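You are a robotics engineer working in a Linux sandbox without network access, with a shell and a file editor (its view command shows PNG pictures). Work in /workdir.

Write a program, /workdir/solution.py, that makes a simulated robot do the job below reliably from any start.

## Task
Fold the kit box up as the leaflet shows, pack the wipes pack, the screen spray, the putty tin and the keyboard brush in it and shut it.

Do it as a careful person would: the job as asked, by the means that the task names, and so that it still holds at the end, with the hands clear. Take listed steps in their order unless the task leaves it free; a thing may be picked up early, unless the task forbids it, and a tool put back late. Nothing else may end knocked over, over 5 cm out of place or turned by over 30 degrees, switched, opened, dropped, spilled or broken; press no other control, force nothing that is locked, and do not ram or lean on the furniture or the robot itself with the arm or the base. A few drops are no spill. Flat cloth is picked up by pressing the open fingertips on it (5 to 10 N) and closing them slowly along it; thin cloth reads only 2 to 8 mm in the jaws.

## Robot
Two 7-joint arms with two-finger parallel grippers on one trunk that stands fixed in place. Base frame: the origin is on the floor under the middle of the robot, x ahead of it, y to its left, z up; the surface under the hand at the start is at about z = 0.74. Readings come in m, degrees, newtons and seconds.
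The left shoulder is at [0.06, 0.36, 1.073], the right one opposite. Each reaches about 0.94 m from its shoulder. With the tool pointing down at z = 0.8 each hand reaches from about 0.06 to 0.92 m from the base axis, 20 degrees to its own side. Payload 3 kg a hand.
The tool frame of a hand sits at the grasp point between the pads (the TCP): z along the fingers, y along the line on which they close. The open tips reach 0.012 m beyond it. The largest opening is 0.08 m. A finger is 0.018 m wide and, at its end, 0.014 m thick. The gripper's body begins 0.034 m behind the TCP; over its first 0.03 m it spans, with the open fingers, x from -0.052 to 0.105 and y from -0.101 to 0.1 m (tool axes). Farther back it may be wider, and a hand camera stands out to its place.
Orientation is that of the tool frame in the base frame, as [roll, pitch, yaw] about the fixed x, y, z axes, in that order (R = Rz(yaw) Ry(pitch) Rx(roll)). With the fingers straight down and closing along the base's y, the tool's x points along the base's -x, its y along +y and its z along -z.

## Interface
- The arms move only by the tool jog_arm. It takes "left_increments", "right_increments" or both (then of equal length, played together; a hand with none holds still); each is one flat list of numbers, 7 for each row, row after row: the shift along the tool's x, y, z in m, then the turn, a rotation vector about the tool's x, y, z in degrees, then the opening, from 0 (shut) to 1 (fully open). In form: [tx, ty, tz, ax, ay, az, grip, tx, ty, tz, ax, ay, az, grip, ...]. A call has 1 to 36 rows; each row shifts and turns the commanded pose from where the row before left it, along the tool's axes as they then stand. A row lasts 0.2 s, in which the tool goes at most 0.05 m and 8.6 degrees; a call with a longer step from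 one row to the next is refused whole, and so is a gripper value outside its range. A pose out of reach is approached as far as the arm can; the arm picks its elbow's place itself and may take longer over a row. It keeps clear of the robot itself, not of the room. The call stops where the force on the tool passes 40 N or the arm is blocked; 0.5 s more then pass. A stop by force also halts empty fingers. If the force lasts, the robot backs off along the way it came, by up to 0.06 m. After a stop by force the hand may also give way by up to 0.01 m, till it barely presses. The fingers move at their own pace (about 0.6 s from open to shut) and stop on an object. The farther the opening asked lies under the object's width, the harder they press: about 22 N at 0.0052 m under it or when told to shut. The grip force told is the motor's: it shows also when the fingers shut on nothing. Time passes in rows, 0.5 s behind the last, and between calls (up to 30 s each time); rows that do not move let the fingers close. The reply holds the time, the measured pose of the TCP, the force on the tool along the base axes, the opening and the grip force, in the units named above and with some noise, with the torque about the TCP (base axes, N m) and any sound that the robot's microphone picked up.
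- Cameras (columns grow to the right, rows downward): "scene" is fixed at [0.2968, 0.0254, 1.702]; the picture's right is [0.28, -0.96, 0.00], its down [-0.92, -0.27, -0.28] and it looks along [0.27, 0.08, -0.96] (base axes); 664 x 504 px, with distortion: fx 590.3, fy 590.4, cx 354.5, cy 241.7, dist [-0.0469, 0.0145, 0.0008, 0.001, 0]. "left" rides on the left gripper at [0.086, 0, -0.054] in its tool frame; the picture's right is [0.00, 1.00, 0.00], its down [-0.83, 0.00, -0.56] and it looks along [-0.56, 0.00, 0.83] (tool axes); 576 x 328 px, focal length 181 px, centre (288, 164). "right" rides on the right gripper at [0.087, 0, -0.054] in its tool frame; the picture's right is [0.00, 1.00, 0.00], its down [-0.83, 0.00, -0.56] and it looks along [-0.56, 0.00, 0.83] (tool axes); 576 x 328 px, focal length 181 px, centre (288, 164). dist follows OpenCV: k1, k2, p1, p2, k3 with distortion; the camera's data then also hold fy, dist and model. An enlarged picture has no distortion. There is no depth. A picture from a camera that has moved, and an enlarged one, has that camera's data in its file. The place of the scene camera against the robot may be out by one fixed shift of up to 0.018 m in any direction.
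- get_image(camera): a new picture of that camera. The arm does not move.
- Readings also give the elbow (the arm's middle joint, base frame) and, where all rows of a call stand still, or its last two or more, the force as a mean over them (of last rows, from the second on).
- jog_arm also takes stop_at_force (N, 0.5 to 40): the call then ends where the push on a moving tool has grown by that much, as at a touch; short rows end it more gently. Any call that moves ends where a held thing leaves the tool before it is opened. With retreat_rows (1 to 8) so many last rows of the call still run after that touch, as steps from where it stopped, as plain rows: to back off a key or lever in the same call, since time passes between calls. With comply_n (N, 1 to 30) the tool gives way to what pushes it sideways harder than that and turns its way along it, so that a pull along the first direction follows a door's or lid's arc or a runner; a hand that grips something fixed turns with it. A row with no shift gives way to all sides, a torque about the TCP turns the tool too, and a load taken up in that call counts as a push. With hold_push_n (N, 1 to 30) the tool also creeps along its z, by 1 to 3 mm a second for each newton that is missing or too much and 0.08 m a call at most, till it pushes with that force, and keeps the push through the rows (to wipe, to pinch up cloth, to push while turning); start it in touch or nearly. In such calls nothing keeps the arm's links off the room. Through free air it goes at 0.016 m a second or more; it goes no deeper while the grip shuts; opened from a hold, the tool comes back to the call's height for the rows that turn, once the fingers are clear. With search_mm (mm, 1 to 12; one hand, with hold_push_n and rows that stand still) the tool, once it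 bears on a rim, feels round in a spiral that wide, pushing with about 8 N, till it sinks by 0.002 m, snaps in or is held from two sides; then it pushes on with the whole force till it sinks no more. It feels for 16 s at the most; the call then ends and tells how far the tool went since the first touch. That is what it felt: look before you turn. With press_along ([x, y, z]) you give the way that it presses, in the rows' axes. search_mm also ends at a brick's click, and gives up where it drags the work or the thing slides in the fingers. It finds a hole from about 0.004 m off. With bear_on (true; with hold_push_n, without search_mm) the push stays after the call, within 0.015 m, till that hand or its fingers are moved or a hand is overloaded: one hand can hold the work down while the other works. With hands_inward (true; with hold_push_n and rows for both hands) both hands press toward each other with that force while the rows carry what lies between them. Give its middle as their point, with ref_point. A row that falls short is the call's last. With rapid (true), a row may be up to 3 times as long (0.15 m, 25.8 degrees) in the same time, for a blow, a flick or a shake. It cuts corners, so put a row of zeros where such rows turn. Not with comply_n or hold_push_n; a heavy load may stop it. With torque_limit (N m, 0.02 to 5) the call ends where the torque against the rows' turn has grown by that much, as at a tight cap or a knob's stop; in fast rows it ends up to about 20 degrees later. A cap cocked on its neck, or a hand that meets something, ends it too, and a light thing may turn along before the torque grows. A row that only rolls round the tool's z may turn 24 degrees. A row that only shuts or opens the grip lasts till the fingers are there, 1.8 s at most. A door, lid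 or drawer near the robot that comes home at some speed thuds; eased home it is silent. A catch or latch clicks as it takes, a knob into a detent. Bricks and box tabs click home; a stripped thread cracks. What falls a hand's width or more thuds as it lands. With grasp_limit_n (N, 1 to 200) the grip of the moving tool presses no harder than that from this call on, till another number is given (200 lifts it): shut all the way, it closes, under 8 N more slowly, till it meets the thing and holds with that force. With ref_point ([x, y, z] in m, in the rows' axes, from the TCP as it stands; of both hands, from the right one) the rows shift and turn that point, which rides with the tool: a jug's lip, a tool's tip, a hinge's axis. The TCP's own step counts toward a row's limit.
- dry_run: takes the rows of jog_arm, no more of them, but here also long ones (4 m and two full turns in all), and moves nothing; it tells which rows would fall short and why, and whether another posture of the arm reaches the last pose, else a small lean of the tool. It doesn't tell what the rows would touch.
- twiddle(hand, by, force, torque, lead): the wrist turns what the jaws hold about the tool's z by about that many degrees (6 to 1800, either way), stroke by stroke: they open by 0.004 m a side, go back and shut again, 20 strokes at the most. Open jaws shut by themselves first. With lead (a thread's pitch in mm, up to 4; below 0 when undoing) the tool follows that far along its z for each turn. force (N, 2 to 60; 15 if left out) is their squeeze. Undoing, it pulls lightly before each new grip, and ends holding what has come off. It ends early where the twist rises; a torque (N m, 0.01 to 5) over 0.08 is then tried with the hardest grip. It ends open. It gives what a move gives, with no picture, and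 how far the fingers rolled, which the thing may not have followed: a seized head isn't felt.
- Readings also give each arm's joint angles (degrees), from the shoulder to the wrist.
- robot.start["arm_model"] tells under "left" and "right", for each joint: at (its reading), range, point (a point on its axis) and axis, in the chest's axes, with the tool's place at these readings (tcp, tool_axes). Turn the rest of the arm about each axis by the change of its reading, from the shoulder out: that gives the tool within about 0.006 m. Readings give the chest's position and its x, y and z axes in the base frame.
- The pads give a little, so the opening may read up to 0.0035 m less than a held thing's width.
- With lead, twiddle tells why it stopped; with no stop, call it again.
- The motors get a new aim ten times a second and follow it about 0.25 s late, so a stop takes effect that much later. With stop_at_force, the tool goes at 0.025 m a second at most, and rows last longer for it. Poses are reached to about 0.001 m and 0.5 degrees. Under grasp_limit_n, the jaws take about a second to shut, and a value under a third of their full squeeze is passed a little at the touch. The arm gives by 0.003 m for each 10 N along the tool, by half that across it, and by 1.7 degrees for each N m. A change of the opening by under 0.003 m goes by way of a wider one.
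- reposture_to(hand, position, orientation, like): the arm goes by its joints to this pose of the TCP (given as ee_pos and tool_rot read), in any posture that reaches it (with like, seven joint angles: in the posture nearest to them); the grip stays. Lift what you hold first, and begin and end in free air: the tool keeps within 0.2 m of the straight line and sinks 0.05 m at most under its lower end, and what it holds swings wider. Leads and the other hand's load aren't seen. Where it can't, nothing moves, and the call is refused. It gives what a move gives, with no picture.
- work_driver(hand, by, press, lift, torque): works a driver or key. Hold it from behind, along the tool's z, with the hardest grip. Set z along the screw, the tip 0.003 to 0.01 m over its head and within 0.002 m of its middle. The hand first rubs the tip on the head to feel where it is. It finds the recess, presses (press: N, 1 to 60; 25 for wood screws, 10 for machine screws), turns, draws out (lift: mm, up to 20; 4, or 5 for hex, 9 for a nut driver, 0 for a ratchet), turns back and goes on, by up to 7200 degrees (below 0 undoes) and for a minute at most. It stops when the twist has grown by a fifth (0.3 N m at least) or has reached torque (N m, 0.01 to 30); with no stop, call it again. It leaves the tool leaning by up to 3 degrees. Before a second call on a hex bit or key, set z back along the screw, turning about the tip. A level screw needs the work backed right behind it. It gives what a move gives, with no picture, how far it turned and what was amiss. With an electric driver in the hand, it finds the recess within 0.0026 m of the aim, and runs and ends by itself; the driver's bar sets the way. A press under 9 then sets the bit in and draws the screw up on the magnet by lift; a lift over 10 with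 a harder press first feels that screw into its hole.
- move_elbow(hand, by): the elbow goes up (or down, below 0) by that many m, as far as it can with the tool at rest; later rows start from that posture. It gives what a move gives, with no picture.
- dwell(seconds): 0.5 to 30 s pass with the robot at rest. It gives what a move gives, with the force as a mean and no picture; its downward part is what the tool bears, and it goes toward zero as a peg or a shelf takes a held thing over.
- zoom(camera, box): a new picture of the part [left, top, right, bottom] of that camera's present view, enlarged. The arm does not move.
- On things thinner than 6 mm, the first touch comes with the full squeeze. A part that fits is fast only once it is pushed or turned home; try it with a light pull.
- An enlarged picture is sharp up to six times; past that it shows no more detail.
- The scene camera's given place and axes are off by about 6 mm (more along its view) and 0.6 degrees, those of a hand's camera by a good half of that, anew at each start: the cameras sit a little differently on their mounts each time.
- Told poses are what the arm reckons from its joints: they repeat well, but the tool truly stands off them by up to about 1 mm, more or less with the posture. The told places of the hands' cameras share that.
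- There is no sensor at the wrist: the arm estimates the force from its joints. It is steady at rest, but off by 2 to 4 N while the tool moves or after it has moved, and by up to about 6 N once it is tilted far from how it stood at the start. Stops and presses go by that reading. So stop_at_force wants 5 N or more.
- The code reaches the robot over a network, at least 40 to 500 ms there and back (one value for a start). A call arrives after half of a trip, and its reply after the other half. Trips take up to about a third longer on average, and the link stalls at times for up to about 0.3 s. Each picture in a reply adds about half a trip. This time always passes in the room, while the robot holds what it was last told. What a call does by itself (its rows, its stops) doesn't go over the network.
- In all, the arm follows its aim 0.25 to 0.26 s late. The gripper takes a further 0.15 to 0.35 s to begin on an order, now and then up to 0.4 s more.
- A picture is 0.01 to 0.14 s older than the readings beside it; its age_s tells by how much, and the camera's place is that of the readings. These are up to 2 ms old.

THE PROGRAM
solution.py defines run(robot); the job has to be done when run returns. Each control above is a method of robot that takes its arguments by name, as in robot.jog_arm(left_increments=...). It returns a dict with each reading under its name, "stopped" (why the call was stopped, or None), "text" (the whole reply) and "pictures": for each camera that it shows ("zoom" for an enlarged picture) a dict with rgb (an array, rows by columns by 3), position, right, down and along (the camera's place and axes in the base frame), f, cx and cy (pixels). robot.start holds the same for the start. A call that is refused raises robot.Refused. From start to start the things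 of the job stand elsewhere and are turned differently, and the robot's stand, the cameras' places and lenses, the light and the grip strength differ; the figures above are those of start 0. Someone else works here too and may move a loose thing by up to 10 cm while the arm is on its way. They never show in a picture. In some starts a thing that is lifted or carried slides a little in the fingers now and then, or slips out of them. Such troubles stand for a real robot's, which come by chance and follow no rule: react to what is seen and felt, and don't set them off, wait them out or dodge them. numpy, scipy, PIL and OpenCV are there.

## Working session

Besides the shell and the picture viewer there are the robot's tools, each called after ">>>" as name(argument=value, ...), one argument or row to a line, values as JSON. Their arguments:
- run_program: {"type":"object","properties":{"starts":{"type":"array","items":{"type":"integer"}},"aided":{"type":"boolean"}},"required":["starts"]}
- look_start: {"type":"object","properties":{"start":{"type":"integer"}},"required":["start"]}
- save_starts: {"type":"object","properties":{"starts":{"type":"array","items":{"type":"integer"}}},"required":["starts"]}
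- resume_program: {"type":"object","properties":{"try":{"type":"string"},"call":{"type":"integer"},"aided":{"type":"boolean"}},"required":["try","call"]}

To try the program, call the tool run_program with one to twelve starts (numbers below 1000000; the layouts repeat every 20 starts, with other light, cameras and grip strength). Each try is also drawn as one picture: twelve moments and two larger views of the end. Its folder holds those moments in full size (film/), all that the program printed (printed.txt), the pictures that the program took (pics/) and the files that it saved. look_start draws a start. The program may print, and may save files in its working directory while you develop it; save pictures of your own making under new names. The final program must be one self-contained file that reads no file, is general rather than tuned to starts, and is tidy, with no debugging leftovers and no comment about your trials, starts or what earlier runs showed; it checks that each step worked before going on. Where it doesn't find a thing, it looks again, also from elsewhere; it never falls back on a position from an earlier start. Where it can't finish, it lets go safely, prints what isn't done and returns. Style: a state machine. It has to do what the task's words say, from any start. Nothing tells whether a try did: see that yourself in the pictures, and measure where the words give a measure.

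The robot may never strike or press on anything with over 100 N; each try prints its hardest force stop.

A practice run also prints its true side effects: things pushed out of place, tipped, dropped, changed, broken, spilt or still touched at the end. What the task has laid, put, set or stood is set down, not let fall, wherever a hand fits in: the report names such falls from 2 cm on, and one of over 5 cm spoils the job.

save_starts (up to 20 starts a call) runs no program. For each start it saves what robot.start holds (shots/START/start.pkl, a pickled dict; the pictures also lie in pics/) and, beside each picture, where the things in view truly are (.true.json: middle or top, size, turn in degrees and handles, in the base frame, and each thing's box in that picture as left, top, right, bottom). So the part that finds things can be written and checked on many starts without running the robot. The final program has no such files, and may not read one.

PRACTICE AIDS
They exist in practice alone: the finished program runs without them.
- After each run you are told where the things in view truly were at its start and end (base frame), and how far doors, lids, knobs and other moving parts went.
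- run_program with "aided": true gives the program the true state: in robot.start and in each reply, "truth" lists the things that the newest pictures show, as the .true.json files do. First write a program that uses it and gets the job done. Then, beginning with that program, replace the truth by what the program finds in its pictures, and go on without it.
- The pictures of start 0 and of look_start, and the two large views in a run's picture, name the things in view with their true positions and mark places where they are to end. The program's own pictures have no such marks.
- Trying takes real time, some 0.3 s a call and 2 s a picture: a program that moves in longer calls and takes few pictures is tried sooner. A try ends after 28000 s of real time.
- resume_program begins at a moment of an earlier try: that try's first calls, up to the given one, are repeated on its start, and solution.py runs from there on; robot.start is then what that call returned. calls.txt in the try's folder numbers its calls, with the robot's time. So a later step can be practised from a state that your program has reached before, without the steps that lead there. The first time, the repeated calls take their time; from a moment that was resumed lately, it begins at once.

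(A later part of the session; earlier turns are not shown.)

```bash
cd /workdir && sed -n 1,560p src/e_job.py
```

```text
# --------------------------------------------------------------------------------------- job

ALONG = upright(180)
TOWARD_FRONT, TOWARD_LID = upright(-90), upright(90)
TOE, HEEL = vec(-FINGER_WIDTH / 2, 0, 12), vec(FINGER_WIDTH / 2, 0, 12)
WALLS = [f'{side} wall' for side in SIDES.values()]
EARS = [name for name in PANELS if name.endswith('ear')]
LOCKED = WALLS + ['far front ear', 'near front ear', 'front', 'rim', 'inner']
WINGS = ['far wing', 'near wing']
LID_FLAPS = WINGS + ['flap']
CREASED = {'far wing': 75, 'near wing': 30, 'flap': 80}
RIM_Y, RIM_Z = -81.0, 52.0
WRIST = vec(0, 0, -207)
OVER_WALLS = 68.0
BETWEEN_WINGS = (-74.0, 70.5)
ARM_REACH = 770.0
TRAY = [(0, -90), (80, -60), (-80, -60)]
FOR_FOLDING = Needs(
    None, [(-95, 0), (42, 165), (0, -170)], [(146, -68, 68), (126, -140, 137), (80, -215, 331), (112, 160, 280)],
    [((-145, -24), 335, 900), ((-110, -115), 350, 900), ((0, -200), 355, 900), ((-42, -215), 335, 900)],
    [((-145, 24), 335, 900), ((42, 116), 340, 900)])
FOR_CREASING = Needs(
    0, TRAY + [(-112, 175), (-112, 265), (45, 330), (-45, 330)], [(118, -114, 350), (145, 170, 300)],
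    [((0, 270), 0, 730), ((0, -81), 395, 900)],
    [((-86, 220), 350, 900), ((-68, 260), 365, 900), ((0, 330), 350, 900), ((176, 220), 0, 700)])
FOR_PICKING = Needs(
    12, TRAY + [(-80, 84)], [(115, -120, 100), (200, 60, 370)],
    [((0, -81), 380, 900), ((40, 35), 0, 720)], [((0, 210), 370, 900), ((40, -30), 0, 720)])
FOR_SHUTTING = Needs(
    -7, TRAY + [(-80, 84)], [], [((0, -200), 400, 900)], [((-100, 330), 420, 900), ((-50, 60), 0, 640)])

# After a trouble in a state: the folds that are measured again, and the state that goes on if it is another.
FRONT_FOLDS, LID_FOLDS = ['front', 'rim', 'inner'], ['back', 'lid', 'near wing']
UNSURE = {'start_side_walls': WALLS, 'fold_side_walls': WALLS, 'start_front_wall': ['front'],
          'roll_front_wall': FRONT_FOLDS, 'lock_front_wall': FRONT_FOLDS, 'start_lid_flaps': LID_FLAPS,
          'crease_lid_flaps': LID_FLAPS, 'raise_back_wall': ['back'], 'pick_thing': ['back'], 'pack_thing': ['back'],
          'check_packing': ['back'], 'tuck_wing': LID_FOLDS, 'reach_lid': LID_FOLDS, 'shut_lid': LID_FOLDS,
          'check_lid': LID_FOLDS}
GO_BACK = {'start_side_walls': 'place_blank', 'fold_side_walls': 'place_blank', 'lock_front_wall': 'roll_front_wall',
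           'start_lid_flaps': 'make_room', 'crease_lid_flaps': 'make_room', 'pick_thing': 'check_packing',
           'pack_thing': 'check_packing', 'clear_way': 'check_packing'}
LID_SPRUNG = {'back': 48, 'lid': 25, 'near wing': 45}
Load = namedtuple('Load', 'hand home opening lift', defaults=(10,))


def lean(direction, angle):
    """Tilts an upright tool so that its wrist goes in a level direction."""
    return rot(np.cross(Z, direction), angle)


LEANING_OUT = lean(-Y, 33) @ TOWARD_FRONT


def inner_toe(s):
    """The fingertips' edge that faces the box when an ALONG hand stands on its side s."""
    return vec(s * FINGER_WIDTH / 2, 0, 12)


def edge_of(crease, length, fold):
    """Where (outward, height) the outer corner of a panel's free edge is at this fold."""
    c, s = cs(fold)
    return crease + length * c + CARD / 2 * s, CARD / 2 + length * s - CARD / 2 * c


def outside(first_length, first, total, reach, offset=CARD / 2):
    """(outward, height) of a point off the outer face of a panel that hangs on a first, folded one."""
    (c, s), (C, S) = cs(first), cs(total)
    return first_length * c + reach * C + offset * S, CARD / 2 + first_length * s + reach * S - offset * C


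class Job:
    """The state machine: each state does one step, checks it and names the next state."""

    def __init__(self, robot):
        self.robot = robot
        self.arms = Arms(robot)
        self.cameras = {'scene': Camera(10, 0.6), 'left': Camera(2.5, 0.3), 'right': Camera(2.5, 0.3)}
        self.box = self.table = None
        self.farthest = math.inf
        self.front_hand = self.lid_hand = None
        self.spots, self.facing = {}, dict.fromkeys(THINGS, 0 * X)
        self.packed, self.cleared = [], []
        self.holding = False
        self.load = self.held = self.troubled = None

    def run(self):
        state, failures = 'survey', Counter()
        while state != 'done':
            try:
                state = getattr(self, state)()
            except Trouble as trouble:
                print(f"{state.replace('_', ' ')}: {trouble}")
                self.let_go()
                if state != 'take_stock':
                    self.troubled = state
                failures[self.troubled, len(self.packed)] += 1
                if max(failures.values()) > 4:
                    print(f"not done: {self.troubled.replace('_', ' ')} and the steps after it")
                    return
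                state = 'survey' if state == 'survey' else 'take_stock'

    # ------------------------------------------------------------------------------ helpers

    def at(self, point, R, opening=None, using=TIP):
        """The pose that puts a point of the tool on a point of the box frame."""
        box = self.box
        return Pose(box.world(point - R @ using), box.axes @ R @ np.diag([1.0, box.hand, 1.0]), opening)

    def by(self, hand, x, y, z, opening=None):
        return self.arms.shifted(hand, self.box.axes @ vec(x, y, z), opening)

    def raised(self, hand, height, opening=None):
        """The hand's pose with its tips straight above, at this height at least."""
        return self.arms.shifted(hand, max(0.0, TABLE + height + 12 - self.arms.aim[hand].p[2]) * Z, opening)

    def expect(self, **folds):
        self.box = self.box.changed({name.replace('_', ' '): angle for name, angle in folds.items()})

    def view(self, camera):
        picture = self.arms.call('get_image', camera=camera)['pictures'][camera]
        view = View(picture, self.cameras[camera], self.arms.parts())
        if self.table:
            view.leave_out_wood(self.table)
        return view

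    def look(self, scans=None, views=None):
        """Measures where the box is and the folds named in scans, each among its angles."""
        views, scans = views or [self.view(hand) for hand in HANDS], scans or {}
        spreads = {'x': 10, 'y': 10, 'yaw': 3}
        locked = LOCKED if self.box.folds['inner'] == 90 else ['rim', 'inner']
        spreads.update({name: 4 for name, angle in self.box.folds.items() if angle and name not in locked})
        spreads.update(dict.fromkeys(scans, 6))

        def refine(box):
            box = box.changed({name: box.folds[name] for name in scans})
            if scans:
                place = fit_box(views, box, spreads, (12, 5)).box
                box = box.changed({name: place.value(name) for name in spreads if name not in scans})
                for name, angles in scans.items():
                    box = box.changed({name: scan_fold(views, box, name, angles)})
            return fit_box(views, box, spreads, (5, 2.5) if scans else (12, 5, 2.5))

        fit = refine(self.box)
        if fit.share < 0.7:
            fit = max(fit, refine(climb(views, self.box)), key=lambda f: f.count)
        if fit.share < 0.45 or fit.count < 40:
            raise Trouble('the box is not where it was')
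        moved = max(np.linalg.norm(fit.box.world(p) - self.box.world(p)) for p in (-90 * Y, 250 * Y))
        self.box = fit.box
        return moved

    def approach(self, paths, scans=None):
        """Brings the hands to the ends of paths(), again if the box is then seen elsewhere."""
        self.arms.spread()
        self.arms.move(paths())
        self.arms.spread()
        for _ in range(3):
            if self.look(scans) < 12:
                return
            self.arms.move({hand: path[-1:] for hand, path in paths().items()})
        raise Trouble('the box keeps moving')

    def hold(self, hand, point, R, force, opening=None, using=TIP, direction=-Z):
        """Sets the fingertips on a point of the card and keeps it pressed down."""
        self.arms.move({hand: [self.at(point + 14 * Z, R, opening, using), self.at(point + 2 * Z, R, None, using)]},
                       step=25, rest=1)
        if not self.arms.press(hand, force, direction=self.box.axes @ direction):
            raise Trouble('the holding hand found no card under it')

    def ease_off(self, hand):
        """Lifts a hand that bears on the card, slowly enough not to jolt it."""
        self.arms.move({hand: [self.by(hand, 0, 0, 20)]}, step=5)

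    def skim(self, hand, pose):
        """Slides the toe of pose(height, gap) up to an edge, as low as it goes freely; tells that height."""
        arms = self.arms
        for clearance in (0.9, 1.5, 2.1):
            arms.move({hand: [pose(14, 7), pose(2.5, 7)]}, step=25, rest=1)
            height = clearance + arms.aim[hand].p[2] - arms.pose(hand).p[2]
            try:
                arms.move({hand: [pose(height, 7)]}, step=0.6)
                arms.move({hand: [pose(height, -3)]}, step=2.5, rest=1)
                return height
            except Trouble:
                arms.take_aim(hand)
        raise Trouble('the fingertips drag on the table')

    def let_go(self):
        """Puts back what a hand has taken up and lifts both hands clear of everything."""
        arms, load = self.arms, self.load
        self.holding, self.load, arms.carrying = False, None, False
        for hand in sorted(HANDS, key=lambda hand: bool(load) and hand == load.hand):
            try:
                if load and hand == load.hand and arms.opening(hand) > 4:
                    self.put_back(load)
                elif arms.opening(hand) > max(4, arms.aim[hand].opening + 2):
                    arms.grip(hand, min(arms.opening(hand) + 16, FULL_OPENING))
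                arms.move({hand: [self.raised(hand, 190)]}, step=15)
            except Trouble as trouble:
                print(f'letting go: {trouble}')

    def put_back(self, load):
        """Sets a load down where it was taken up, or on what is in the way, and opens the hand."""
        arms, (hand, home, opening, lift) = self.arms, load
        over = [home._replace(p=home.p + height * Z) for height in (lift, min(lift, 30))]
        with contextlib.suppress(Trouble):
            arms.move({hand: [self.raised(hand, over[0].p[2] - TABLE - TIP[2]), *over]}, step=20)
        arms.lower(hand, home, 10)
        arms.grip(hand, opening)

    def parked(self, hand, x=430, y=470, z=240):
        """A pose beside the table, out of the other hand's way and of the scene camera's view."""
        return Pose(vec(x, y * self.arms.chains[hand].side, TABLE + z), ALONG, FULL_OPENING)

    def over_lid(self, box=None):
        """A height at which the fingertips pass over the whole box."""
        return max(180.0, max(corners[:, 2].max() for corners in (box or self.box).solids()) - TABLE + 25)

    def watching(self, heading=90, x=0, apart=140, height=None):
        """Poses from which both hand cameras, turned outward to this heading, see the whole box."""
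        poses = {hand: self.at((x, 70 + s * apart, height or self.over_lid()), upright(s * heading), FULL_OPENING)
                 for hand, s in ((self.front_hand, -1), (self.lid_hand, 1))}
        return {hand: [self.arms.chains[hand].off_the_trunk(pose)] for hand, pose in poses.items()}

    def overlook(self, height=None):
        """Takes both hands up, over a raised lid, and to where they see the whole box."""
        height = height or self.over_lid()
        paths = self.watching(height=height)
        self.arms.move({hand: [self.raised(hand, height), *paths[hand]] for hand in HANDS})
        self.arms.spread()

    def side_hands(self):
        """The hand for each side wall, chosen so that the arms do not cross."""
        hands = (self.lid_hand, self.front_hand)
        return dict(zip((1, -1), hands if self.box.yaw * self.box.hand > 3 else hands[::-1]))

    def stagger(self, hand):
        return 1 if hand == self.lid_hand else -1

    def best_place(self, needs):
        return choose_place(self.box, needs, self.table,
                            [bulk(name, spot) for name, spot in self.spots.items() if name not in self.packed],
                            self.farthest, [self.arms.chains[h].shoulder for h in (self.front_hand, self.lid_hand)])

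    def in_tray(self, point):
        return (abs(self.box.local(point)[:2]) < (SIDE_X, BACK_Y)).all()

    def on_table(self, point):
        return point[0] > self.table.near and self.table.right < point[1] < self.table.left

    def sight(self, view, name):
        return sight(view, name, self.in_tray, CARD) or sight(view, name, self.on_table)

    def note_things(self, views, names=THINGS):
        """Notes where the views show these things; tells the names of those that they show well."""
        seen = []
        for name in names:
            sightings = [s for s in (self.sight(view, name) for view in views) if s and s.miss < 3]
            if sightings:
                self.facing[name] = 0.7 * self.facing[name] + sum(s.facing for s in sightings)
                self.spots[name] = blend(name, sightings, self.facing[name])
                seen.append(name)
        return seen

    def find_things(self, names):
        """Looks for these things, from other places too, until all of them have been seen."""
        arms, missing = self.arms, set(names)
        for station in (None, (470, 240), (180, 220), (330, 200)):
            if missing and station:
                y, z = station
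                arms.move({hand: [self.raised(hand, self.over_lid()), self.parked(hand, self.box.x + 20, y, z)]
                           for hand in HANDS})
            if missing:
                missing -= set(self.note_things([self.view(camera) for camera in self.cameras]))
        if missing:
            raise Trouble(f"not found: {', '.join(missing)}")

    @staticmethod
    def find_blank(view):
        fit = fit_box([view], search_box(view, None), {'x': 20, 'y': 20, 'yaw': 4})
        return fit.box if fit.count >= 60 else None

    def find_blank_by_hand(self):
        for hand in HANDS:
            self.arms.move({hand: [self.parked(hand, 440, 120, 300)]})
            view = self.view(hand)
            self.arms.move({hand: [self.parked(hand)]})
            if box := self.find_blank(view):
                return box
        raise Trouble('the blank is not in view')

    # ---------------------------------------------------------------- states and their moves

    def survey(self):
        """Finds the blank and, from several views with each hand, the errors of the cameras' mounts."""
        arms = self.arms
        for hand in HANDS:
            arms.swing(hand, self.parked(hand))
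        scene = self.view('scene')
        self.box = self.find_blank(scene) or self.find_blank_by_hand()
        self.lid_hand, self.front_hand = HANDS[::self.box.hand]
        views = []
        for station in ((90,), (0, 45, 140, 190), (90, 0, 205, 100), (180, -45)):
            arms.move(self.watching(*station))
            views += [self.view(hand) for hand in HANDS]
        spreads = {'x': 30, 'y': 30, 'yaw': 5}
        box = fit_box(views, climb(views, self.box), spreads, (20, 12)).box
        fit = fit_box(views, box, spreads, (12, 6, 3, 2.5), [self.cameras[hand] for hand in HANDS])
        if fit.share < 0.65:
            raise Trouble('the views of the blank do not agree')
        self.box = fit.box
        fit_box([scene], self.box, {}, (25, 12, 6, 3), [self.cameras['scene']])
        self.table = find_table([scene] + views, self.box)
        self.note_things([scene] + views)
        return 'place_blank'

    def take_stock(self):
        """After a trouble, finds the box again and measures the folds that may have changed."""
        unsure = UNSURE.get(self.troubled, [])

        def find():
            self.overlook(self.over_lid(self.box.changed(LID_SPRUNG)) if unsure == LID_FOLDS else None)
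            views = [self.view(hand) for hand in HANDS]
            guesses = [self.box, self.box.changed(LID_SPRUNG)] if unsure == LID_FOLDS else [self.box]
            self.box = max((climb(views, guess, unsure) for guess in guesses), key=lambda box: cover(views, box))
            self.look(dict.fromkeys(unsure, range(0, 101, 4)), views)

        try:
            find()
        except Trouble:
            self.arms.move({hand: [self.parked(hand)] for hand in HANDS})
            scene = self.view('scene')
            self.box = climb([scene], search_box(scene, self.box.folds, self.box.hand), unsure)
            find()
        if unsure == LID_FOLDS:
            return 'reach_lid' if self.box.folds['back'] > 70 else 'check_packing'
        return GO_BACK.get(self.troubled, self.troubled)

    def place_blank(self):
        """Pushes the blank by its edges, until both hands have room to work on it."""
        if self.troubled:
            self.note_things([self.view(camera) for camera in self.cameras])
        for _ in range(4):
            goal = self.best_place(FOR_FOLDING)
            if goal is None:
                break
            x, y, _ = self.box.local(goal.origin)
            if y > 15:
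                self.push_blank(self.front_hand, vec(0, -190, 0), -90, y)
            elif y < -15:
                self.push_blank(self.lid_hand, vec(0, FLAP_Y + FLAP_LEN, 0), 90, -y)
            else:
                self.push_blank(self.side_hands()[-1], vec(-SIDE_X - SIDE_LEN, 40, 0), 180, x)
        return 'start_side_walls'

    def push_blank(self, hand, edge, heading, distance):
        """Pushes with both fingertips on an edge of the blank that faces this heading."""
        arms, outward = self.arms, vec(*cs(heading), 0)

        def toes(z, gap):
            return self.at(edge + gap * outward + z * Z, upright(heading), FULL_OPENING, TOE)

        self.approach(lambda: {**self.watching(apart=240), hand: [toes(50, 7)]})
        floor = self.skim(hand, toes)
        arms.move({hand: [toes(floor, -distance)]}, step=6, rest=1)
        arms.move({hand: [toes(floor + 3, 6 - distance), toes(70, 6 - distance)]}, step=15)
        self.box = self.box.changed(dict(zip('xy', self.box.world(-distance * outward))))
        arms.move(self.watching())
        self.look()

    def start_side_walls(self):
        """Breaks the two side creases, so that both walls stand off the table."""
        for _ in range(4):
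            flat = [s for s, side in SIDES.items() if self.box.folds[f'{side} wall'] < 7]
            if not flat:
                return 'fold_side_walls'
            self.lever_side_wall(flat[0])
        raise Trouble('a side wall still lies flat')

    def lever_side_wall(self, s):
        """One hand pins the wall on side s while the other lifts the blank by the opposite edge."""
        arms, pinning, lifting = self.arms, self.side_hands()[s], self.side_hands()[-s]
        pin, pin_R = vec(s * 98, 24 * self.stagger(pinning), CARD), lean(s * X, 20 if s > 0 else 8) @ ALONG
        y = 24 * self.stagger(lifting)
        edge, height = edge_of(SIDE_X, SIDE_LEN, self.box.folds[f'{SIDES[-s]} wall'])
        self.approach(lambda: self.abreast({
            pinning: self.at(pin + 55 * Z, pin_R, FULL_OPENING, inner_toe(-s)),
            lifting: self.at((-s * 98, y, max(55, height + 25)), ALONG, 60, inner_toe(-s))}))
        contact = inner_toe(-s) - (min(height, 25) if height > 6 else 0) * Z

        def beside(z, gap=6.0):
            return self.at((-s * (edge + gap), y, z), ALONG, None, inner_toe(-s))

        arms.move({lifting: [beside(height + 18)]})
        if height <= 6:
            floor = self.skim(lifting, beside)
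        else:
            floor = max(2.5, height - 25)
            arms.move({lifting: [beside(floor)]}, step=15)
            arms.move({lifting: [beside(floor, -3)]}, step=3)
        self.hold(pinning, pin, pin_R, 24, using=inner_toe(-s), direction=pin_R[:, 2])
        if not arms.press(lifting, 10, 14, self.box.axes @ (s * X), give=0.45):
            raise Trouble('the lifting hand found no edge')
        crease = vec(s * SIDE_X, y, floor)
        spoke = self.box.local(arms.aim[lifting].p) + ALONG @ contact - crease

        def lifted(angle, slack=0.0):
            point = crease + rot(s * Y, angle) @ (spoke + slack * unit(spoke))
            return self.at(point, lean(X, angle / 5 if s < 0 else 0) @ ALONG, None, contact)

        arms.move({lifting: [lifted(a) for a in (1.5, *range(4, 49, 3))]}, step=12, rest=3)
        arms.move({lifting: [lifted(a) for a in (40, 34, 28, 22, 17)] + [lifted(13, 5), lifted(8, 9)]}, step=12)
        arms.move({pinning: [self.by(pinning, s, 0, 7), self.by(pinning, s * 3, 0, 19)]}, step=3)
        arms.move({pinning: [self.raised(pinning, 60)],
                   lifting: [self.raised(lifting, 60), self.at((-s * 98, y, 60), ALONG, None, inner_toe(-s))]})
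        self.box = self.box.changed({f'{SIDES[s]} wall': 14.0})
        self.look({wall: range(0, 60, 3) for wall in WALLS if self.box.folds[wall]})

    def abreast(self, poses):
        """Paths to these poses on which the hands first part along x and then pass each other."""
        paths = {}
        for hand, pose in poses.items():
            now, goal = self.box.local(self.arms.aim[hand].p), self.box.local(pose.p)
            paths[hand] = [pose._replace(p=self.box.world((max(goal[0], min(now[0], -100)), now[1], goal[2]))), pose]
        return paths

    def fold_side_walls(self):
        """Squeezes both side walls well past upright, so that they spring back to nearly upright.

        The box slides toward the wall that gives first; the hands follow it and then bring it back.
        """
        arms, hands = self.arms, self.side_hands()
        start = {s: min(self.box.folds[f'{side} wall'], 70) for s, side in SIDES.items()}
        edges = {s: edge_of(SIDE_X, SIDE_LEN, start[s]) for s in SIDES}

        def toe(s, x, z, tilt=0.0):
            return self.at((s * x, 22 * self.stagger(hands[s]), z), lean(s * X, tilt) @ ALONG, 70, inner_toe(s))

        def pushing(s, fold, squeeze):
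            if fold > 80:
                c, sine = cs(fold)
                z = min(32.0, 1.5 + 44 * sine - 1.5 * c)
                tilt = min(fold - 80, 55) * (0.55 if s > 0 else 0.38)
                x = SIDE_X + (1.5 + (z - 1.5) * c) / sine
                return toe(s, x - squeeze * sine, z + squeeze * c, tilt)
            x, z = edge_of(SIDE_X, SIDE_LEN, fold)
            return toe(s, x - squeeze, float(np.clip(z - min(13, edges[s][1] - 3), 3, 32)))

        def both(steps):
            return {hands[s]: [pushing(s, max(fold, start[s]), squeeze) for fold, squeeze in steps] for s in SIDES}

        self.approach(lambda: self.abreast({hands[s]: toe(s, 100, max(55, edges[s][1] + 20)) for s in SIDES}))
        arms.move({hands[s]: [toe(s, edges[s][0] + 7, edges[s][1] + 16), pushing(s, start[s], -7)] for s in SIDES},
                  step=20)
        arms.move(both([(fold, 3) for fold in (0, 22, 30, 40, 50, 60, 70, 80, 92, 105, 118, 130)]), step=5)
        self.expect(far_wall=130, near_wall=130)
        before = self.box
        self.look(dict.fromkeys(WALLS, range(0, 150, 5)))
        x, y, _ = before.world(before.local(self.box.origin) * X)
        self.box = before.changed({'x': x, 'y': y})
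        arms.move(both([(138, 3), (144, 4), (150, 5)]), step=3)
        arms.call('dwell', seconds=10)
        arms.move(both([(138, 0), (120, -2)]), step=10)
        self.box = before
        arms.move(both([(120, -2), (100, -3), (80, -4), (70, -10)]), step=10)
        arms.move({hands[s]: [toe(s, 100, 75)] for s in SIDES})
        self.expect(far_wall=88, near_wall=88, **dict.fromkeys(EARS, -16))
        self.look(dict.fromkeys(WALLS, range(0, 100, 4)))
        if min(self.box.folds[wall] for wall in WALLS) < 72:
            raise Trouble('a side wall did not come up')
        return 'fold_front_ears'

    def sweep_ear(self, hand, s, end, top):
        """Sweeps an ear at the front (end -1) or back (end 1) of side wall s inward, up to top.

        The finger comes in over the things, then pushes low down, so that the wall is not tipped inward.
        """
        name = f"{SIDES[s]} {'back' if end > 0 else 'front'} ear"
        slope = cs(self.box.folds[f'{SIDES[s]} wall'])[0]

        def behind(fold, gap=0.0, z=None, opening=30):
            c, sine = cs(fold)
            off = CARD / 2 + gap + (FINGER_THICKNESS + 5) * max(0.0, -c)
            point = (s * (SIDE_X + 15 * slope - 45 * sine + off * c), end * (EAR_Y + 45 * c + off * sine),
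                     z or float(np.interp(fold, (-25, -5, 60), (28, 12, 22))))
            R = lean(s * X, 5 * c) @ lean(end * Y, 15 + 5 * max(0.0, -c)) @ upright(90 * end)
            return self.at(point, R, opening, TOE + s * end * opening / 2 * Y)

        fold, rest = self.box.folds[name], 0.55 * top - 5
        first, clear = fold - 10 if fold > 15 else float(np.clip(fold - 10, -42, -26)), 8 + 35 * max(slope, 0)
        self.arms.move({hand: [behind(first, clear, 68, 44), behind(first, clear, 55, 44)]})
        self.arms.move({hand: [behind(first, clear, None, 44)]}, step=15)
        self.arms.move({hand: [behind(a) for a in np.linspace(first + 10, top, 9)]}, step=15, rest=3)
        self.arms.move({hand: [behind(a) for a in np.linspace(top, rest - 10, 5)[1:]] + [behind(rest - 15, 6, 72)]},
                       step=22)
        self.box = self.box.changed({name: rest})

    def hold_base(self, goal, scans=None):
        """The lid hand holds the base down while the front hand goes to goal()."""
        front, lid = self.front_hand, self.lid_hand
        if self.holding:
            return self.arms.move({front: [goal()]})

        def apart():
            return {hand: [self.at((self.box.local(self.arms.aim[hand].p)[0] * 0.4, y, 140), ALONG)]
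                    for hand, y in ((front, -130), (lid, 140))}

        self.arms.move({hand: [self.raised(hand, 75)] + path for hand, path in apart().items()})
        self.approach(lambda: {front: [goal()], lid: [self.at((42, 116, 85), ALONG, FULL_OPENING)]}, scans)
        self.hold(lid, vec(42, 116, CARD), ALONG, 17)
        self.holding = True

    def fold_front_ears(self):
        ears = {s: f'{side} front ear' for s, side in SIDES.items()}
        scans = dict.fromkeys(ears.values(), range(-45, 100, 5))
        self.hold_base(lambda: self.at((0, -150, 110), TOWARD_FRONT, 44), scans)
        for s, ear in ears.items():
            if self.box.folds[ear] < 62:
                self.sweep_ear(self.front_hand, s, -1, 148)
        self.arms.move({self.front_hand: [self.at((0, -150, 110), TOWARD_FRONT)]})
        self.look(scans)
        if min(self.box.folds[ear] for ear in ears.values()) < 40:
            raise Trouble('a front ear still sticks out')
        return 'start_front_wall'

    def start_front_wall(self):
        """Picks the front flaps up by their edge, a little at first, until their creases are broken."""
        hand, arms = self.front_hand, self.arms

        def toe(angle, squeeze, z=0.0):
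            c, s = cs(angle)
            radius = ROLL_LEN + 1 - squeeze
            R = lean(-Y, min(1.2 * angle, 16)) @ TOWARD_FRONT
            return self.at((0, FRONT_Y - radius * c, z + radius * s), R, 0, TOE)

        self.hold_base(lambda: toe(0, -8, 60))
        arms.spread(hand)
        for angles in ((4, 8), (4, 8, 14, 20, 30, 40, 50)):
            floor = self.skim(hand, lambda z, gap: toe(0, -2 - gap, z))
            arms.press(hand, 9, 12, self.box.axes @ Y, give=0.45)
            squeeze = (arms.aim[hand].p - toe(0, 0, floor).p) @ self.box.axes @ Y
            arms.move({hand: [toe(a, squeeze + min(a, 16) / 4, floor) for a in angles]}, step=12)
            arms.move({hand: [toe(angles[-1] * 0.45, squeeze + 3, floor), toe(angles[-1] * 0.4, -10, floor)]}, step=12)
        arms.move({hand: [self.at((0, -190, 110), TOWARD_FRONT)]})
        self.expect(front=16)
        self.look({'front': range(0, 45, 3)})
        if self.box.folds['front'] < 7:
            raise Trouble('the front wall still lies flat')
        return 'roll_front_wall'

    def astride(self, y, z, opening, tilt=0.0):
        """The front hand astride the front wall, with the tip of its outer pad at (y, z)."""
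        return self.at((-42, y, z), lean(-Y, tilt) @ ALONG, opening, vec(0, -opening / 2, 12))

    def roll_front_wall(self):
        """One finger raises the front wall and rolls its inner half over the ears; the other backs the wall."""
        hand, arms = self.front_hand, self.arms
```

```bash
cd /workdir && sed -n 561,1072p src/e_job.py
```

```text
        def toe(y, z, tilt=0.0):
            opening = float(np.clip(y + 198, 0, 44))
            return self.at((-42, y, z), lean(-Y, tilt) @ ALONG, opening, vec(0, opening / 2 + FINGER_THICKNESS, 12))

        def at_edge(front, total):
            y, z = outside(FRONT_LEN, front, total, 55)
            return toe(FRONT_Y - y - 1.8, z - 13.3)

        def on_face(front, total, tilt):
            y, z = outside(FRONT_LEN, front, total, 41, -0.3)
            return toe(FRONT_Y - y, z, tilt)

        self.hold_base(lambda: toe(-205, 50))
        arms.spread(hand)
        arms.move({hand: [toe(-198, 18)]}, step=25)
        raising = (14, 21), (20, 35), (24, 50), (26, 65), (26, 80), (26, 95), (26, 108)
        rolling = (45, 118, 0), (60, 130, 0), (72, 146, 5), (80, 160, 12), (86, 168, 16)
        sinking = ((-93, 44, 38, 16), (-86, 45, 30, 16), (-86, 40, 30, 12), (-86, 34, 30, 8), (-86, 25, 30, 4),
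                   (-86, 16, 30), (-86, 14, 22))
        arms.move({hand: [at_edge(*stage) for stage in raising]}, step=10)
        arms.move({hand: [on_face(*stage) for stage in rolling]}, step=8)
        arms.move({hand: [self.astride(*stage) for stage in sinking]}, step=3)
        self.expect(**dict.fromkeys(LOCKED, 90))
        return 'lock_front_wall'

    def lock_front_wall(self):
        """Pinches the rolled wall lower and lower until its two tabs click into their slots."""
        hand, arms = self.front_hand, self.arms
        for z in (14, 10, *[8] * 7):
            with contextlib.suppress(Trouble):
                width = arms.opening(hand)
                arms.move({hand: [self.astride(-86, z, width + 4)]}, step=3, rest=1)
                arms.move({hand: [self.astride(-88, z, max(9, width - 6))._replace(opening=0)]}, step=3, rest=2)
                if arms.opening(hand) < 11:
                    arms.grip(hand, arms.opening(hand) + 0.5)
                    arms.press(hand, 24, 5)
            if arms.clicks >= 2:
                break
        arms.move({hand: [self.astride(-94, 9, 26)]}, rest=1)
        arms.move({hand: [self.astride(-94, 70, 26), self.at((0, RIM_Y, 70), TOWARD_FRONT, FULL_OPENING)]})
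        self.seat_rim()
        if arms.clicks < 2:
            raise Trouble('the tabs did not click')
        return 'make_room'

    def seat_rim(self):
        """Presses the top of the front wall level, which drives its tabs all the way home."""
        self.hold(self.front_hand, vec(0, RIM_Y, RIM_Z), TOWARD_FRONT, 22, FULL_OPENING)
        self.ease_off(self.front_hand)

    def move_box(self, needs):
        """Draws the box by its front wall to the place that suits these needs best."""
        arms, goal = self.arms, self.best_place(needs)
        if goal is None:
            return
        self.pinch_front_wall(lambda: self.watching()[self.lid_hand][0])
        start = self.box

        def carried(hand, share, height):
            box = start.changed({n: (1 - share) * start.value(n) + share * goal.value(n) for n in ('x', 'y', 'yaw')})
            pose = arms.aim[hand]
            return Pose(box.world(start.local(pose.p) + height * Z), rot(Z, box.yaw - start.yaw) @ pose.R)

        steps = (0, 4), (0.5, 4), (1, 4), (1, 0)
        arms.move({hand: [carried(hand, *step) for step in steps] for hand in HANDS}, step=15, turn=3, rest=1)
        self.box = goal
        self.release()
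        if self.look() > 20:
            raise Trouble('the box did not come along')

    def make_room(self):
        """Brings the lid onto the table, clear of the things and within reach of both hands."""
        arms = self.arms
        self.holding = False
        arms.move({hand: [self.raised(hand, 70)] for hand in HANDS}, step=20)
        arms.move(self.watching(180))
        self.find_things(THINGS)
        self.farthest = np.median([spot.p[0] for spot in self.spots.values()]) - 70
        self.move_box(FOR_CREASING)
        return 'fold_back_ears'

    def hold_front_wall(self, goal, force, scans=None):
        """The front hand stands on the front wall, leaning out of the way, while the lid hand goes to goal()."""
        front, lid = self.front_hand, self.lid_hand
        point, R = vec(0, RIM_Y, RIM_Z), LEANING_OUT
        self.holding = False
        self.arms.move({lid: [self.raised(lid, 80)]}, step=20)
        self.approach(lambda: {front: [self.at(point + 35 * Z, R, FULL_OPENING, HEEL)], lid: [goal()]}, scans)
        self.hold(front, point, R, force, using=HEEL)

    def fold_back_ears(self):
        hand, ears = self.lid_hand, {s: f'{side} back ear' for s, side in SIDES.items()}
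        scans = dict.fromkeys(ears.values(), range(-45, 105, 5))
        self.hold_front_wall(lambda: self.at((0, 150, 130), TOWARD_LID, 44), 22, scans)
        for s, ear in ears.items():
            if self.box.folds[ear] < 75:
                self.sweep_ear(hand, s, 1, 176)
        self.ease_off(self.front_hand)
        self.arms.move({hand: [self.at((0, 170, 130), TOWARD_LID)],
                        self.front_hand: [self.raised(self.front_hand, 90)]}, step=25)
        self.look(scans)
        if min(self.box.folds[ear] for ear in ears.values()) < 65:
            raise Trouble('a back ear still sticks out')
        return 'start_lid_flaps'

    def pinch_front_wall(self, goal, x=0):
        """The front hand takes the tray by its front wall at x, while the lid hand goes to goal()."""
        hand, arms = self.front_hand, self.arms
        self.approach(lambda: {hand: [self.at((x, RIM_Y, 85), ALONG, 30)], self.lid_hand: [goal()]})
        arms.move({hand: [self.at((x, RIM_Y, 65), ALONG)]})
        if arms.lower(hand, self.at((x, RIM_Y, 26 + x / 10), ALONG), 12) > 5:
            raise Trouble('a finger landed on the front wall')
        self.load = Load(hand, arms.aim[hand]._replace(opening=0), 30)
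        arms.grip(hand, 0)
        if not 6 < arms.opening(hand) < 14:
            raise Trouble('the fingers missed the front wall')
        return arms.aim[hand]

    def carry_tray(self, path, **options):
        """Moves the front hand, which holds the tray by its front wall."""
        self.arms.move({self.front_hand: path}, **options)
        if self.arms.opening(self.front_hand) < 5:
            raise Trouble('the front wall slid out of the fingers')

    def release(self):
        """Opens the hand that holds something and lifts it off."""
        hand = self.load.hand
        self.arms.grip(hand, self.load.opening)
        self.load, self.arms.carrying = None, False
        self.arms.move({hand: [self.raised(hand, 100)]}, step=20)

    def tipped(self, pose, pivot, axis, angle, share=1.0):
        """A pose carried round a level axis of the box frame; the tool turns by a share of the angle."""
        centre, axis = self.box.world(pivot), self.box.hand * self.box.axes @ axis
        return Pose(centre + rot(axis, angle) @ (pose.p - centre), rot(axis, angle * share) @ pose.R, pose.opening)

    def start_lid_flaps(self):
        """Breaks the creases of both wings and the flap: each is pinned while the tray is tipped toward it."""
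        lid, arms = self.lid_hand, self.arms
        flat = [name for name in LID_FLAPS if self.box.folds[name] < 9]

        def lever(name, pin, R, opening, heel, outward, tip):
            arms.move({lid: [self.at(pin + 55 * Z, R, opening, heel)]})
            arms.spread(lid)
            self.hold(lid, pin, R, 28, using=heel, direction=R[:, 2])
            self.carry_tray([tip(a) for a in (10, 20, 30, 40, 50)], step=25, rest=2)
            self.carry_tray([tip(a) for a in (40, 30, 21)], step=25, rest=1)
            arms.move({lid: [self.by(lid, *(3 * outward + 10 * Z)), self.by(lid, *(8 * outward + 60 * Z))]}, step=10)
            self.carry_tray([tip(a) for a in (10, 4)], step=25)
            self.carry_tray([tip(0)], step=3, rest=1)
            self.box = self.box.changed({name: 16})

        def pitched(angle):
            back = self.tipped(self.at((0, 108, 1.5), ALONG, None, 0 * TIP), (0, FLAP_Y, 1.5), -X, angle)
            pose = self.tipped(home, (0, 108, 1.5), -X, max(0.6 * angle, angle - 14))
            return pose._replace(p=pose.p + back.p - self.box.world((0, 108, 1.5)))

        def lever_wing(s, tilt, share):
            lever(f'{SIDES[s]} wing', vec(s * 94, 220, CARD), lean(s * X, tilt) @ ALONG, 60, inner_toe(-s), s * X,
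                  lambda angle: self.tipped(home, (s * WING_X, 0, 1.5), s * Y, angle, share))

        def waiting():
            return self.at((0, 220, 110), ALONG, 60)

        if 'near wing' in flat:
            home = self.pinch_front_wall(waiting, 46)
            lever_wing(-1, 8, 0.4)
            self.release()
        if set(flat) - {'near wing'}:
            home = self.pinch_front_wall(waiting)
            if 'far wing' in flat:
                lever_wing(1, 22, 0.8)
            if 'flap' in flat:
                lever('flap', vec(0, 312, CARD), lean(Y, 10) @ TOWARD_LID, 70, HEEL, Y, pitched)
            self.release()
        arms.move({lid: [self.at((0, 300, 130), TOWARD_LID)]})
        self.look(dict.fromkeys(flat, range(0, 40, 3)))
        if min(self.box.folds[name] for name in LID_FLAPS) < 8:
            raise Trouble('a wing or the flap still lies flat')
        return 'crease_lid_flaps'

    def crease_lid_flaps(self):
        """Creases the far wing and the flap till they stay square, and the near wing so that it springs out.

        That spring against the side wall is what keeps the lid shut.
        """
        front, lid, arms = self.front_hand, self.lid_hand, self.arms
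        self.approach(lambda: {front: [self.at((0, 20, 100), TOWARD_FRONT, 60), self.at((0, 150, 80), TOWARD_FRONT)],
                               lid: [self.at((0, 330, 100), lean(Y, 22) @ TOWARD_LID, FULL_OPENING)]})
        self.hold(front, vec(0, 150, CARD), TOWARD_FRONT, 29)

        def crease(name, top, reach, tilt, lowest, finger):
            def behind(fold, squeeze):
                x, z = edge_of(0, reach, fold)
                if fold >= 90 - tilt:
                    c, s = cs(fold)
                    x, z = edge_of(0, reach - 8, fold)
                    return finger(x - squeeze * s, z + squeeze * c)
                low = max(lowest, z - 8)
                return finger(x - (z - low) * math.tan(math.radians(tilt)) - squeeze, low)

            start, rest = min(self.box.folds[name], 80), 0.55 * top
            beside = behind(start - 2, -10)
            arms.move({lid: [finger(reach + 10, 60), beside._replace(p=beside.p + 8 * Z)]}, step=25)
            arms.move({lid: [beside]}, step=3)
            folding = [a for a in (start - 2, *range(25, top, 15), top) if a >= start - 2]
            arms.move({lid: [behind(a, 5 if a < 80 else 3.5) for a in folding]}, step=8,
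                      rest=15 if name == 'flap' else 4)
            easing = [behind(a, -5) for a in np.linspace(top - 20, rest - 30, 4)]
            arms.move({lid: [*easing, finger(reach - 5, 62)]}, step=15)
            self.box = self.box.changed({name: rest})

        def at_wing(s):
            R = lean(s * X, 5) @ lean(Y, 22) @ TOWARD_LID
            return lambda out, z: self.at((s * (WING_X + out), 255, z), R, FULL_OPENING, vec(0, s * 40, 12))

        def at_flap(out, z):
            return self.at((0, FLAP_Y + out, z), lean(Y, 15) @ TOWARD_LID, 40, TOE)

        for s, side in SIDES.items():
            if self.box.folds[f'{side} wing'] < CREASED[f'{side} wing']:
                crease(f'{side} wing', 170 if s > 0 else 100, 38.2, 5, 5, at_wing(s))
        if self.box.folds['flap'] < CREASED['flap']:
            crease('flap', 170, FLAP_LEN, 15, 5.5, at_flap)
        self.ease_off(front)
        arms.move({front: [self.raised(front, 100)], lid: [self.raised(lid, 110)]}, step=20)
        self.look(dict.fromkeys(LID_FLAPS, range(0, 110, 4)))
        if any(self.box.folds[name] < least for name, least in CREASED.items()):
            raise Trouble('a wing or the flap did not stay up')
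        return 'raise_back_wall'

    def raise_back_wall(self):
        """Tips the tray onto its back, which creases the back wall and leaves the lid off the table."""
        front, lid, arms = self.front_hand, self.lid_hand, self.arms
        home = self.pinch_front_wall(lambda: self.at((0, 260, 130), TOWARD_LID))
        arms.move({lid: [self.parked(lid)._replace(p=self.box.world((60, 560, 260)))]})
        poses = [self.tipped(home, (0, BACK_Y, 1.5), -X, a) for a in range(0, 91, 10)]
        poses = [pose for pose in poses if np.linalg.norm(pose.p + pose.R @ WRIST - arms.chains[front].shoulder) < 745]
        self.carry_tray(poses[1:], rest=15)
        self.carry_tray(poses[-2:0:-1])
        arms.lower(front, home, 12)
        self.release()
        self.seat_rim()
        self.expect(back=35)
        arms.move(self.watching())
        self.look({'back': range(0, 60, 3)})
        if self.box.folds['back'] < 17:
            raise Trouble('the back wall did not stay up')
        return 'pick_thing'

    def plan_grasp(self, name):
        """The best grasp of a thing where it was last seen, with a hand that reaches it if either does."""
        spot = self.spots[name]
        reach = {hand: self.reach(hand, spot.p) for hand in HANDS}
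        hands = sorted((hand for hand in HANDS if reach[hand] < max(720, min(reach.values()) + 1)), key=reach.get)
        return choose_grasp(name, spot, hands, self.relief(name))

    def relief(self, name):
        """The box and all things but this one."""
        return Relief(self.box.solids() + [bulk(other, spot) for other, spot in self.spots.items() if other != name])

    def reach(self, hand, point):
        return np.linalg.norm((point - self.arms.chains[hand].shoulder)[:2])

    def pick_thing(self):
        """Takes up the next thing, looking at it from close by until it is seen to lie still.

        One that is hemmed in even after the box was drawn away from it waits for its neighbours.
        """
        arms = self.arms
        name = min((name for name in THINGS if name not in self.packed),
                   key=lambda name: name in self.cleared and self.plan_grasp(name).tight)
        self.find_things([name])
        for _ in range(6):
            spot, (hand, pose, shift, tight) = self.spots[name], self.plan_grasp(name)
            if self.reach(hand, spot.p) > ARM_REACH:
                self.draw_nearer(hand, name)
                continue
            if tight and self.cleared.count(name) < 2 and not self.in_tray(spot.p):
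                self.cleared.append(name)
                return 'clear_way'
            hover = pose._replace(p=pose.p + 55 * Z)
            if np.linalg.norm(arms.aim[hand].p - hover.p) < 6 and abs(to_rotvec(arms.aim[hand].R.T @ pose.R)[2]) < 20:
                break
            self.fly(hand, hover)
            loose = [other for other, there in self.spots.items() if not self.in_tray(there.p)]
            if name in loose and name not in self.note_things([self.view(hand)], loose):
                self.find_things([name])
        else:
            raise Trouble(f'the {name} does not lie still')
        arms.settle(hand)
        arms.move({hand: [hover, pose._replace(p=pose.p + 20 * Z)]}, step=20)
        if arms.lower(hand, pose) > 4:
            raise Trouble(f'a finger landed on something beside the {name}')
        width = shape(name, spot.on_edge).size[1]
        self.load = Load(hand, Pose(pose.p + shift, pose.R, 0), width + 6)
        arms.move({hand: [arms.shifted(hand, shift, width + 7)]}, step=6, rest=1)
        arms.grip(hand, 0)
        if abs(arms.opening(hand) - THINGS[name].size[2] + 1.5) < 4:
            self.topple(hand, name)
            raise Trouble(f'the {name} stood on edge')
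        arms.carrying, self.facing[name] = True, 0 * X
        arms.move({hand: [self.raised(hand, 25)]}, step=10, rest=1)
        if abs(arms.opening(hand) - width + 2) > 6:
            raise Trouble(f'the {name} is not in the fingers')
        lying = pose.R.T @ spot.R
        squared = rot(Z, -wrap(math.degrees(math.atan2(lying[1, 0], lying[0, 0])), 180)) @ lying
        self.held = (name, Spot(pose.R.T @ (spot.p - pose.p - shift) * (1, 0, 1), squared))
        return 'pack_thing'

    def topple(self, hand, name):
        """Lays a thing that stands on edge between the fingers flat, toward the side with more room."""
        arms, (_, width, thickness) = self.arms, THINGS[name].size
        across, relief = arms.aim[hand].R[:, 1] * width, self.relief(name)
        way = min(across, -across, key=lambda way: relief.crowding(bulk(name, self.spots[name]) + 0.8 * way))
        self.load = None
        arms.grip(hand, thickness + 11)
        top = arms.shifted(hand, (width - 8 - GRIP_HEIGHT) * Z)
        arms.move({hand: [top, top._replace(p=top.p + 0.85 * way)]}, step=5, stop_at_force=10)

    def clear_way(self):
        """Draws the box away from a thing that lies too close to it to be grasped."""
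        self.overlook()
        self.move_box(FOR_PICKING)
        self.arms.move({self.front_hand: [self.at((0, RIM_Y, 100), ALONG)]})
        self.seat_rim()
        return 'check_packing'

    def draw_nearer(self, hand, name):
        """Sets the leaning fingertips on a thing that lies too far to be grasped and slides it closer."""
        arms, spot = self.arms, self.spots[name]
        kind = shape(name, spot.on_edge)
        top = spot.p + spot.R @ vec(*kind.body.mean(0)[:2], kind.size[2])
        way = (arms.chains[hand].shoulder - top) * (1, 1, 0)
        excess = np.linalg.norm(way) - ARM_REACH
        R = lean(unit(way), min(25.0, 3 + excess / 3.5)) @ ALONG
        self.fly(hand, Pose(top - R @ TIP + 25 * Z, R, 0))
        arms.move({hand: [arms.shifted(hand, -20 * Z)]}, step=10, rest=1)
        if arms.press(hand, 6):
            arms.move({hand: [arms.shifted(hand, (excess + 30) * unit(way))]}, step=8, rest=1)
        arms.move({hand: [self.raised(hand, 90)]}, step=20)
        arms.move({hand: [Pose(arms.aim[hand].p + 90 * unit(way), ALONG, FULL_OPENING)]})
        self.find_things([name])

    def fly(self, hand, goal):
        """Takes a hand to a goal, over the lid unless it is near already; the other hand makes way."""
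        arms, other = self.arms, HANDS[hand == 'left']
        if np.linalg.norm(arms.aim[other].p - self.parked(other).p) > 5:
            arms.move({other: [self.raised(other, self.over_lid()), self.parked(other)]})
        if np.linalg.norm(arms.aim[hand].p - goal.p) > 35 or abs(to_rotvec(arms.aim[hand].R.T @ goal.R)[2]) > 30:
            high = self.raised(hand, self.over_lid())
            arms.move({hand: [high, goal._replace(p=vec(*goal.p[:2], TABLE + self.over_lid() + TIP[2]))]})
            arms.spread(hand)
        arms.move({hand: [goal]}, step=30)

    def entry(self, name):
        """The x at which a thing goes down into the tray: midway between a wall and its neighbour, if it has one."""
        x, y = THINGS[name].slot
        for other in self.packed:
            if THINGS[other].slot[1] * y > 0:
                side = np.sign(x)
                return side * (SIDE_X - CARD / 2 + (side * self.in_box(other)[:, 0]).max()) / 2
        return x

    def in_box(self, name):
        """The corners of a thing, where it was last seen, in the box frame."""
        return self.box.local(bulk(name, self.spots[name]))

    def way_to_slot(self, hand, name, grip):
        """The path to over a thing's slot that keeps clearest of the lid: straight, round it or over it."""
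        lifted, hover = self.raised(hand, OVER_WALLS), self.at((*THINGS[name].slot, OVER_WALLS), ALONG)
        x, y, _ = self.box.local(lifted.p)
        paths = [[lifted, hover]]
        for out in (150, 175, 200):
            paths.append([lifted, lifted._replace(p=lifted.p + max(0, out - x) * self.box.axes @ X),
                          self.at((out, min(y, 60), OVER_WALLS), ALONG), hover])
        paths.append([self.raised(hand, self.over_lid()), self.at((*THINGS[name].slot, self.over_lid()), ALONG), hover])
        relief, points = Relief(self.box.solids()), np.concatenate([*underside(50), bulk(name, grip)])
        farthest = max(ARM_REACH - 15, self.reach(hand, lifted.p))

        def crowding(path):
            poses = self.arms.plan_rows({hand: path}, 10, 8)[hand]
            return sum(max(0, relief.crowding(pose.p + points @ pose.R.T) - 4)
                       + 5 * max(0, self.reach(hand, pose.p) - farthest) for pose in poses)

        return min(paths, key=crowding)

    def pack_thing(self):
        """Carries the thing round the lid, sees how it sits in the fingers and sets it down in its slot."""
        arms, hand, (name, grip) = self.arms, self.load.hand, self.held
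        kind, self.load = THINGS[name], self.load._replace(lift=self.over_lid())
        arms.move({hand: self.way_to_slot(hand, name, grip)}, step=25, rest=1)
        arms.settle(hand)
        tool, view = arms.pose(hand), self.view(hand)
        guess = Spot(tool.p + tool.R @ grip.p, tool.R @ grip.R)
        hull, _ = patch(view, kind, OVER_WALLS, lambda point: np.linalg.norm(point - tool.p) < 60)
        if hull is None or abs(arms.opening(hand) - kind.size[1] + 2) > 6:
            raise Trouble(f'the {name} has left the fingers')
        spot = fit_thing(view, kind, hull, guess, vec(6, 0, 2, 0, 0, 0), UP_AND_DOWN).spot
        corners = self.box.local(bulk(name, spot))
        resting = tool.p - self.box.axes @ (*corners.mean(0)[:2], corners[:, 2].min() - CARD)

        def over(x, height):
            return Pose(resting + self.box.axes @ (x, kind.slot[1], height), self.at(Z, ALONG).R)

        arms.move({hand: [over(self.entry(name), corners[:, 2].min())]})
        if arms.lower(hand, over(self.entry(name), 5), 8) > 4:
            raise Trouble(f'the {name} met something on its way down')
        arms.move({hand: [over(kind.slot[0], 5)]}, step=3)
        arms.lower(hand, over(kind.slot[0], -1), 8)
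        self.release()
        self.packed.append(name)
        self.facing[name] = 3 * spot.R[:, 0]
        return 'check_packing'

    def in_place(self, name):
        corners, (near, far) = self.in_box(name), BETWEEN_WINGS
        off = abs(corners.mean(0)[:2] - THINGS[name].slot)
        return near < corners[:, 0].min() and corners[:, 0].max() < far and (off < (10, 20)).all()

    def check_packing(self):
        """Looks into the tray; what does not lie flat in it, clear of the wings and the flap, is packed again."""
        self.overlook()
        views = [self.view(hand) for hand in HANDS]
        self.look(views=views)
        seen = {*self.note_things(views)}
        self.find_things(set(self.packed) - seen)
        placed = [name for name in THINGS if name in seen.union(self.packed) and self.in_place(name)]
        astray, self.packed = set(self.packed) - set(placed), placed
        if astray:
            raise Trouble(f"not in its place: {', '.join(astray)}")
        return 'pick_thing' if len(self.packed) < len(THINGS) else 'turn_to_shut'

    def turn_to_shut(self):
        """Draws the packed box out to where the lid hand has room behind the lid."""
        self.arms.move(self.watching(180))
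        self.move_box(FOR_SHUTTING)
        return 'tuck_wing'

    def behind_lid(self, back, fold, reach, x, tilt, depth=28.0):
        """One fingertip on the lid's outer face, the other at x beside the near wing, depth mm past the lid."""
        y, z = outside(BACK_LEN, back, back + fold, reach, -depth)
        roll = math.degrees(math.asin((depth + CARD / 2) / FULL_OPENING))
        R = rot((0, *cs(back + fold)), roll) @ lean(Y, tilt) @ TOWARD_LID
        return self.at((x, BACK_Y + y, z), R, FULL_OPENING, TOE - FULL_OPENING / 2 * Y)

    def on_lid(self, fold):
        return self.behind_lid(90, fold, 100, -85, 15, -CARD / 2)

    def tuck_wing(self):
        """One finger lifts the lid from behind and the other keeps the near wing in as it comes down."""
        lid, arms, behind = self.lid_hand, self.arms, self.behind_lid
        low, wing = min(self.box.folds['back'], 45) - 5, min(self.box.folds['near wing'], 60) - 4
        self.hold_front_wall(lambda: self.at((0, 320, 230), TOWARD_LID, FULL_OPENING), 27)
        arms.move({lid: [behind(low, 0, 190, -118, 42), behind(low, 0, 147, -118, 42)]})
        arms.spread(lid)
        self.expect(back=45, lid=18)
        raising = ((44, 1, 147, -118, 42), (58, 2, 145, -118, 45), (72, 4, 140, -118, 50), (85, 6, 135, -118, 56),
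                   (87, 6, 100, -118, 56), (90, 15, 100, -118, 60), (90, 30, 100, -118, 60, 29 * cs(wing)[1]))
        arms.move({lid: [behind(*stage) for stage in raising]}, step=25, rest=1)
        arms.settle(lid)
        try:
            arc = [(-WING_X - 29 * cs(a)[0] + extra, 29 * cs(a)[1])
                   for a, extra in zip(np.linspace(wing, 90, 5), np.linspace(-2, 3.5, 5))]
            arms.move({lid: [behind(90, 30, 100, x, 60, depth) for x, depth in arc]}, step=6, rest=1)
            lowering = [behind(90, fold, 100, -71, 90 - fold) for fold in (45, 55, 64)]
            arms.move({lid: lowering}, step=10, stop_at_force=12)
        except Trouble:
            arms.move({lid: [self.by(lid, -50, 0, 0)]}, step=10)
            raise
        self.expect(back=90, lid=64, near_wing=90)
        arms.move({lid: [behind(90, 64, 100, -85, 25, depth) for depth in (15, -CARD / 2)]}, step=10)
        arms.move({self.front_hand: [self.tucking(-67, 65), self.tucking(-90, 65)]}, step=5)
        return 'shut_lid'

    def reach_lid(self):
        """Brings both hands back to a lid that has stayed half shut."""
        front, lid = self.front_hand, self.lid_hand
        self.approach(lambda: {front: [self.tucking(-130, 120)], lid: [self.on_lid(30)]})
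        self.arms.move({front: [self.tucking(-100, 64)], lid: [self.on_lid(fold) for fold in (45, 55, 65)]}, step=10)
        return 'shut_lid'

    def tucking(self, y, z):
        return self.at((0, y, z), LEANING_OUT, FULL_OPENING, TOE)

    def shut_lid(self):
        """Presses the lid down while the other hand steers the flap in behind the front wall."""
        front, lid, arms = self.front_hand, self.lid_hand, self.arms
        arms.settle(lid)
        arms.move({lid: [self.on_lid(71)]}, step=5, stop_at_force=18)
        arms.move({front: [self.tucking(-68, 64)]}, step=4, rest=1)
        arms.move({lid: [self.on_lid(75), self.on_lid(80)]}, step=5, stop_at_force=18)
        arms.move({front: [self.tucking(-95, 70), self.tucking(-130, 120)]}, step=15)
        arms.move({lid: [self.on_lid(85), self.on_lid(90)]}, step=5, stop_at_force=18)
        self.expect(lid=90)
        arms.move({lid: [self.by(lid, 0, 0, -2)]}, step=2, rest=20)
        arms.move({lid: [self.by(lid, 0, 0, 12)]}, step=4)
        arms.move({lid: [self.raised(lid, 110), *self.watching()[lid]]})
        self.seat_rim()
        return 'check_lid'

    def check_lid(self):
        """Sees that the lid has stayed down, with both wings inside."""
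        self.arms.move({hand: [self.raised(hand, 120)] + path for hand, path in self.watching().items()})
        self.look({'lid': range(30, 93, 3), 'back': range(30, 93, 3), **dict.fromkeys(WINGS, range(0, 100, 15))})
        if min(self.box.folds[name] for name in ['back', 'lid'] + WINGS) < 80:
            raise Trouble('the lid is not shut')
        return 'done'


def run(robot):
    Job(robot).run()
```

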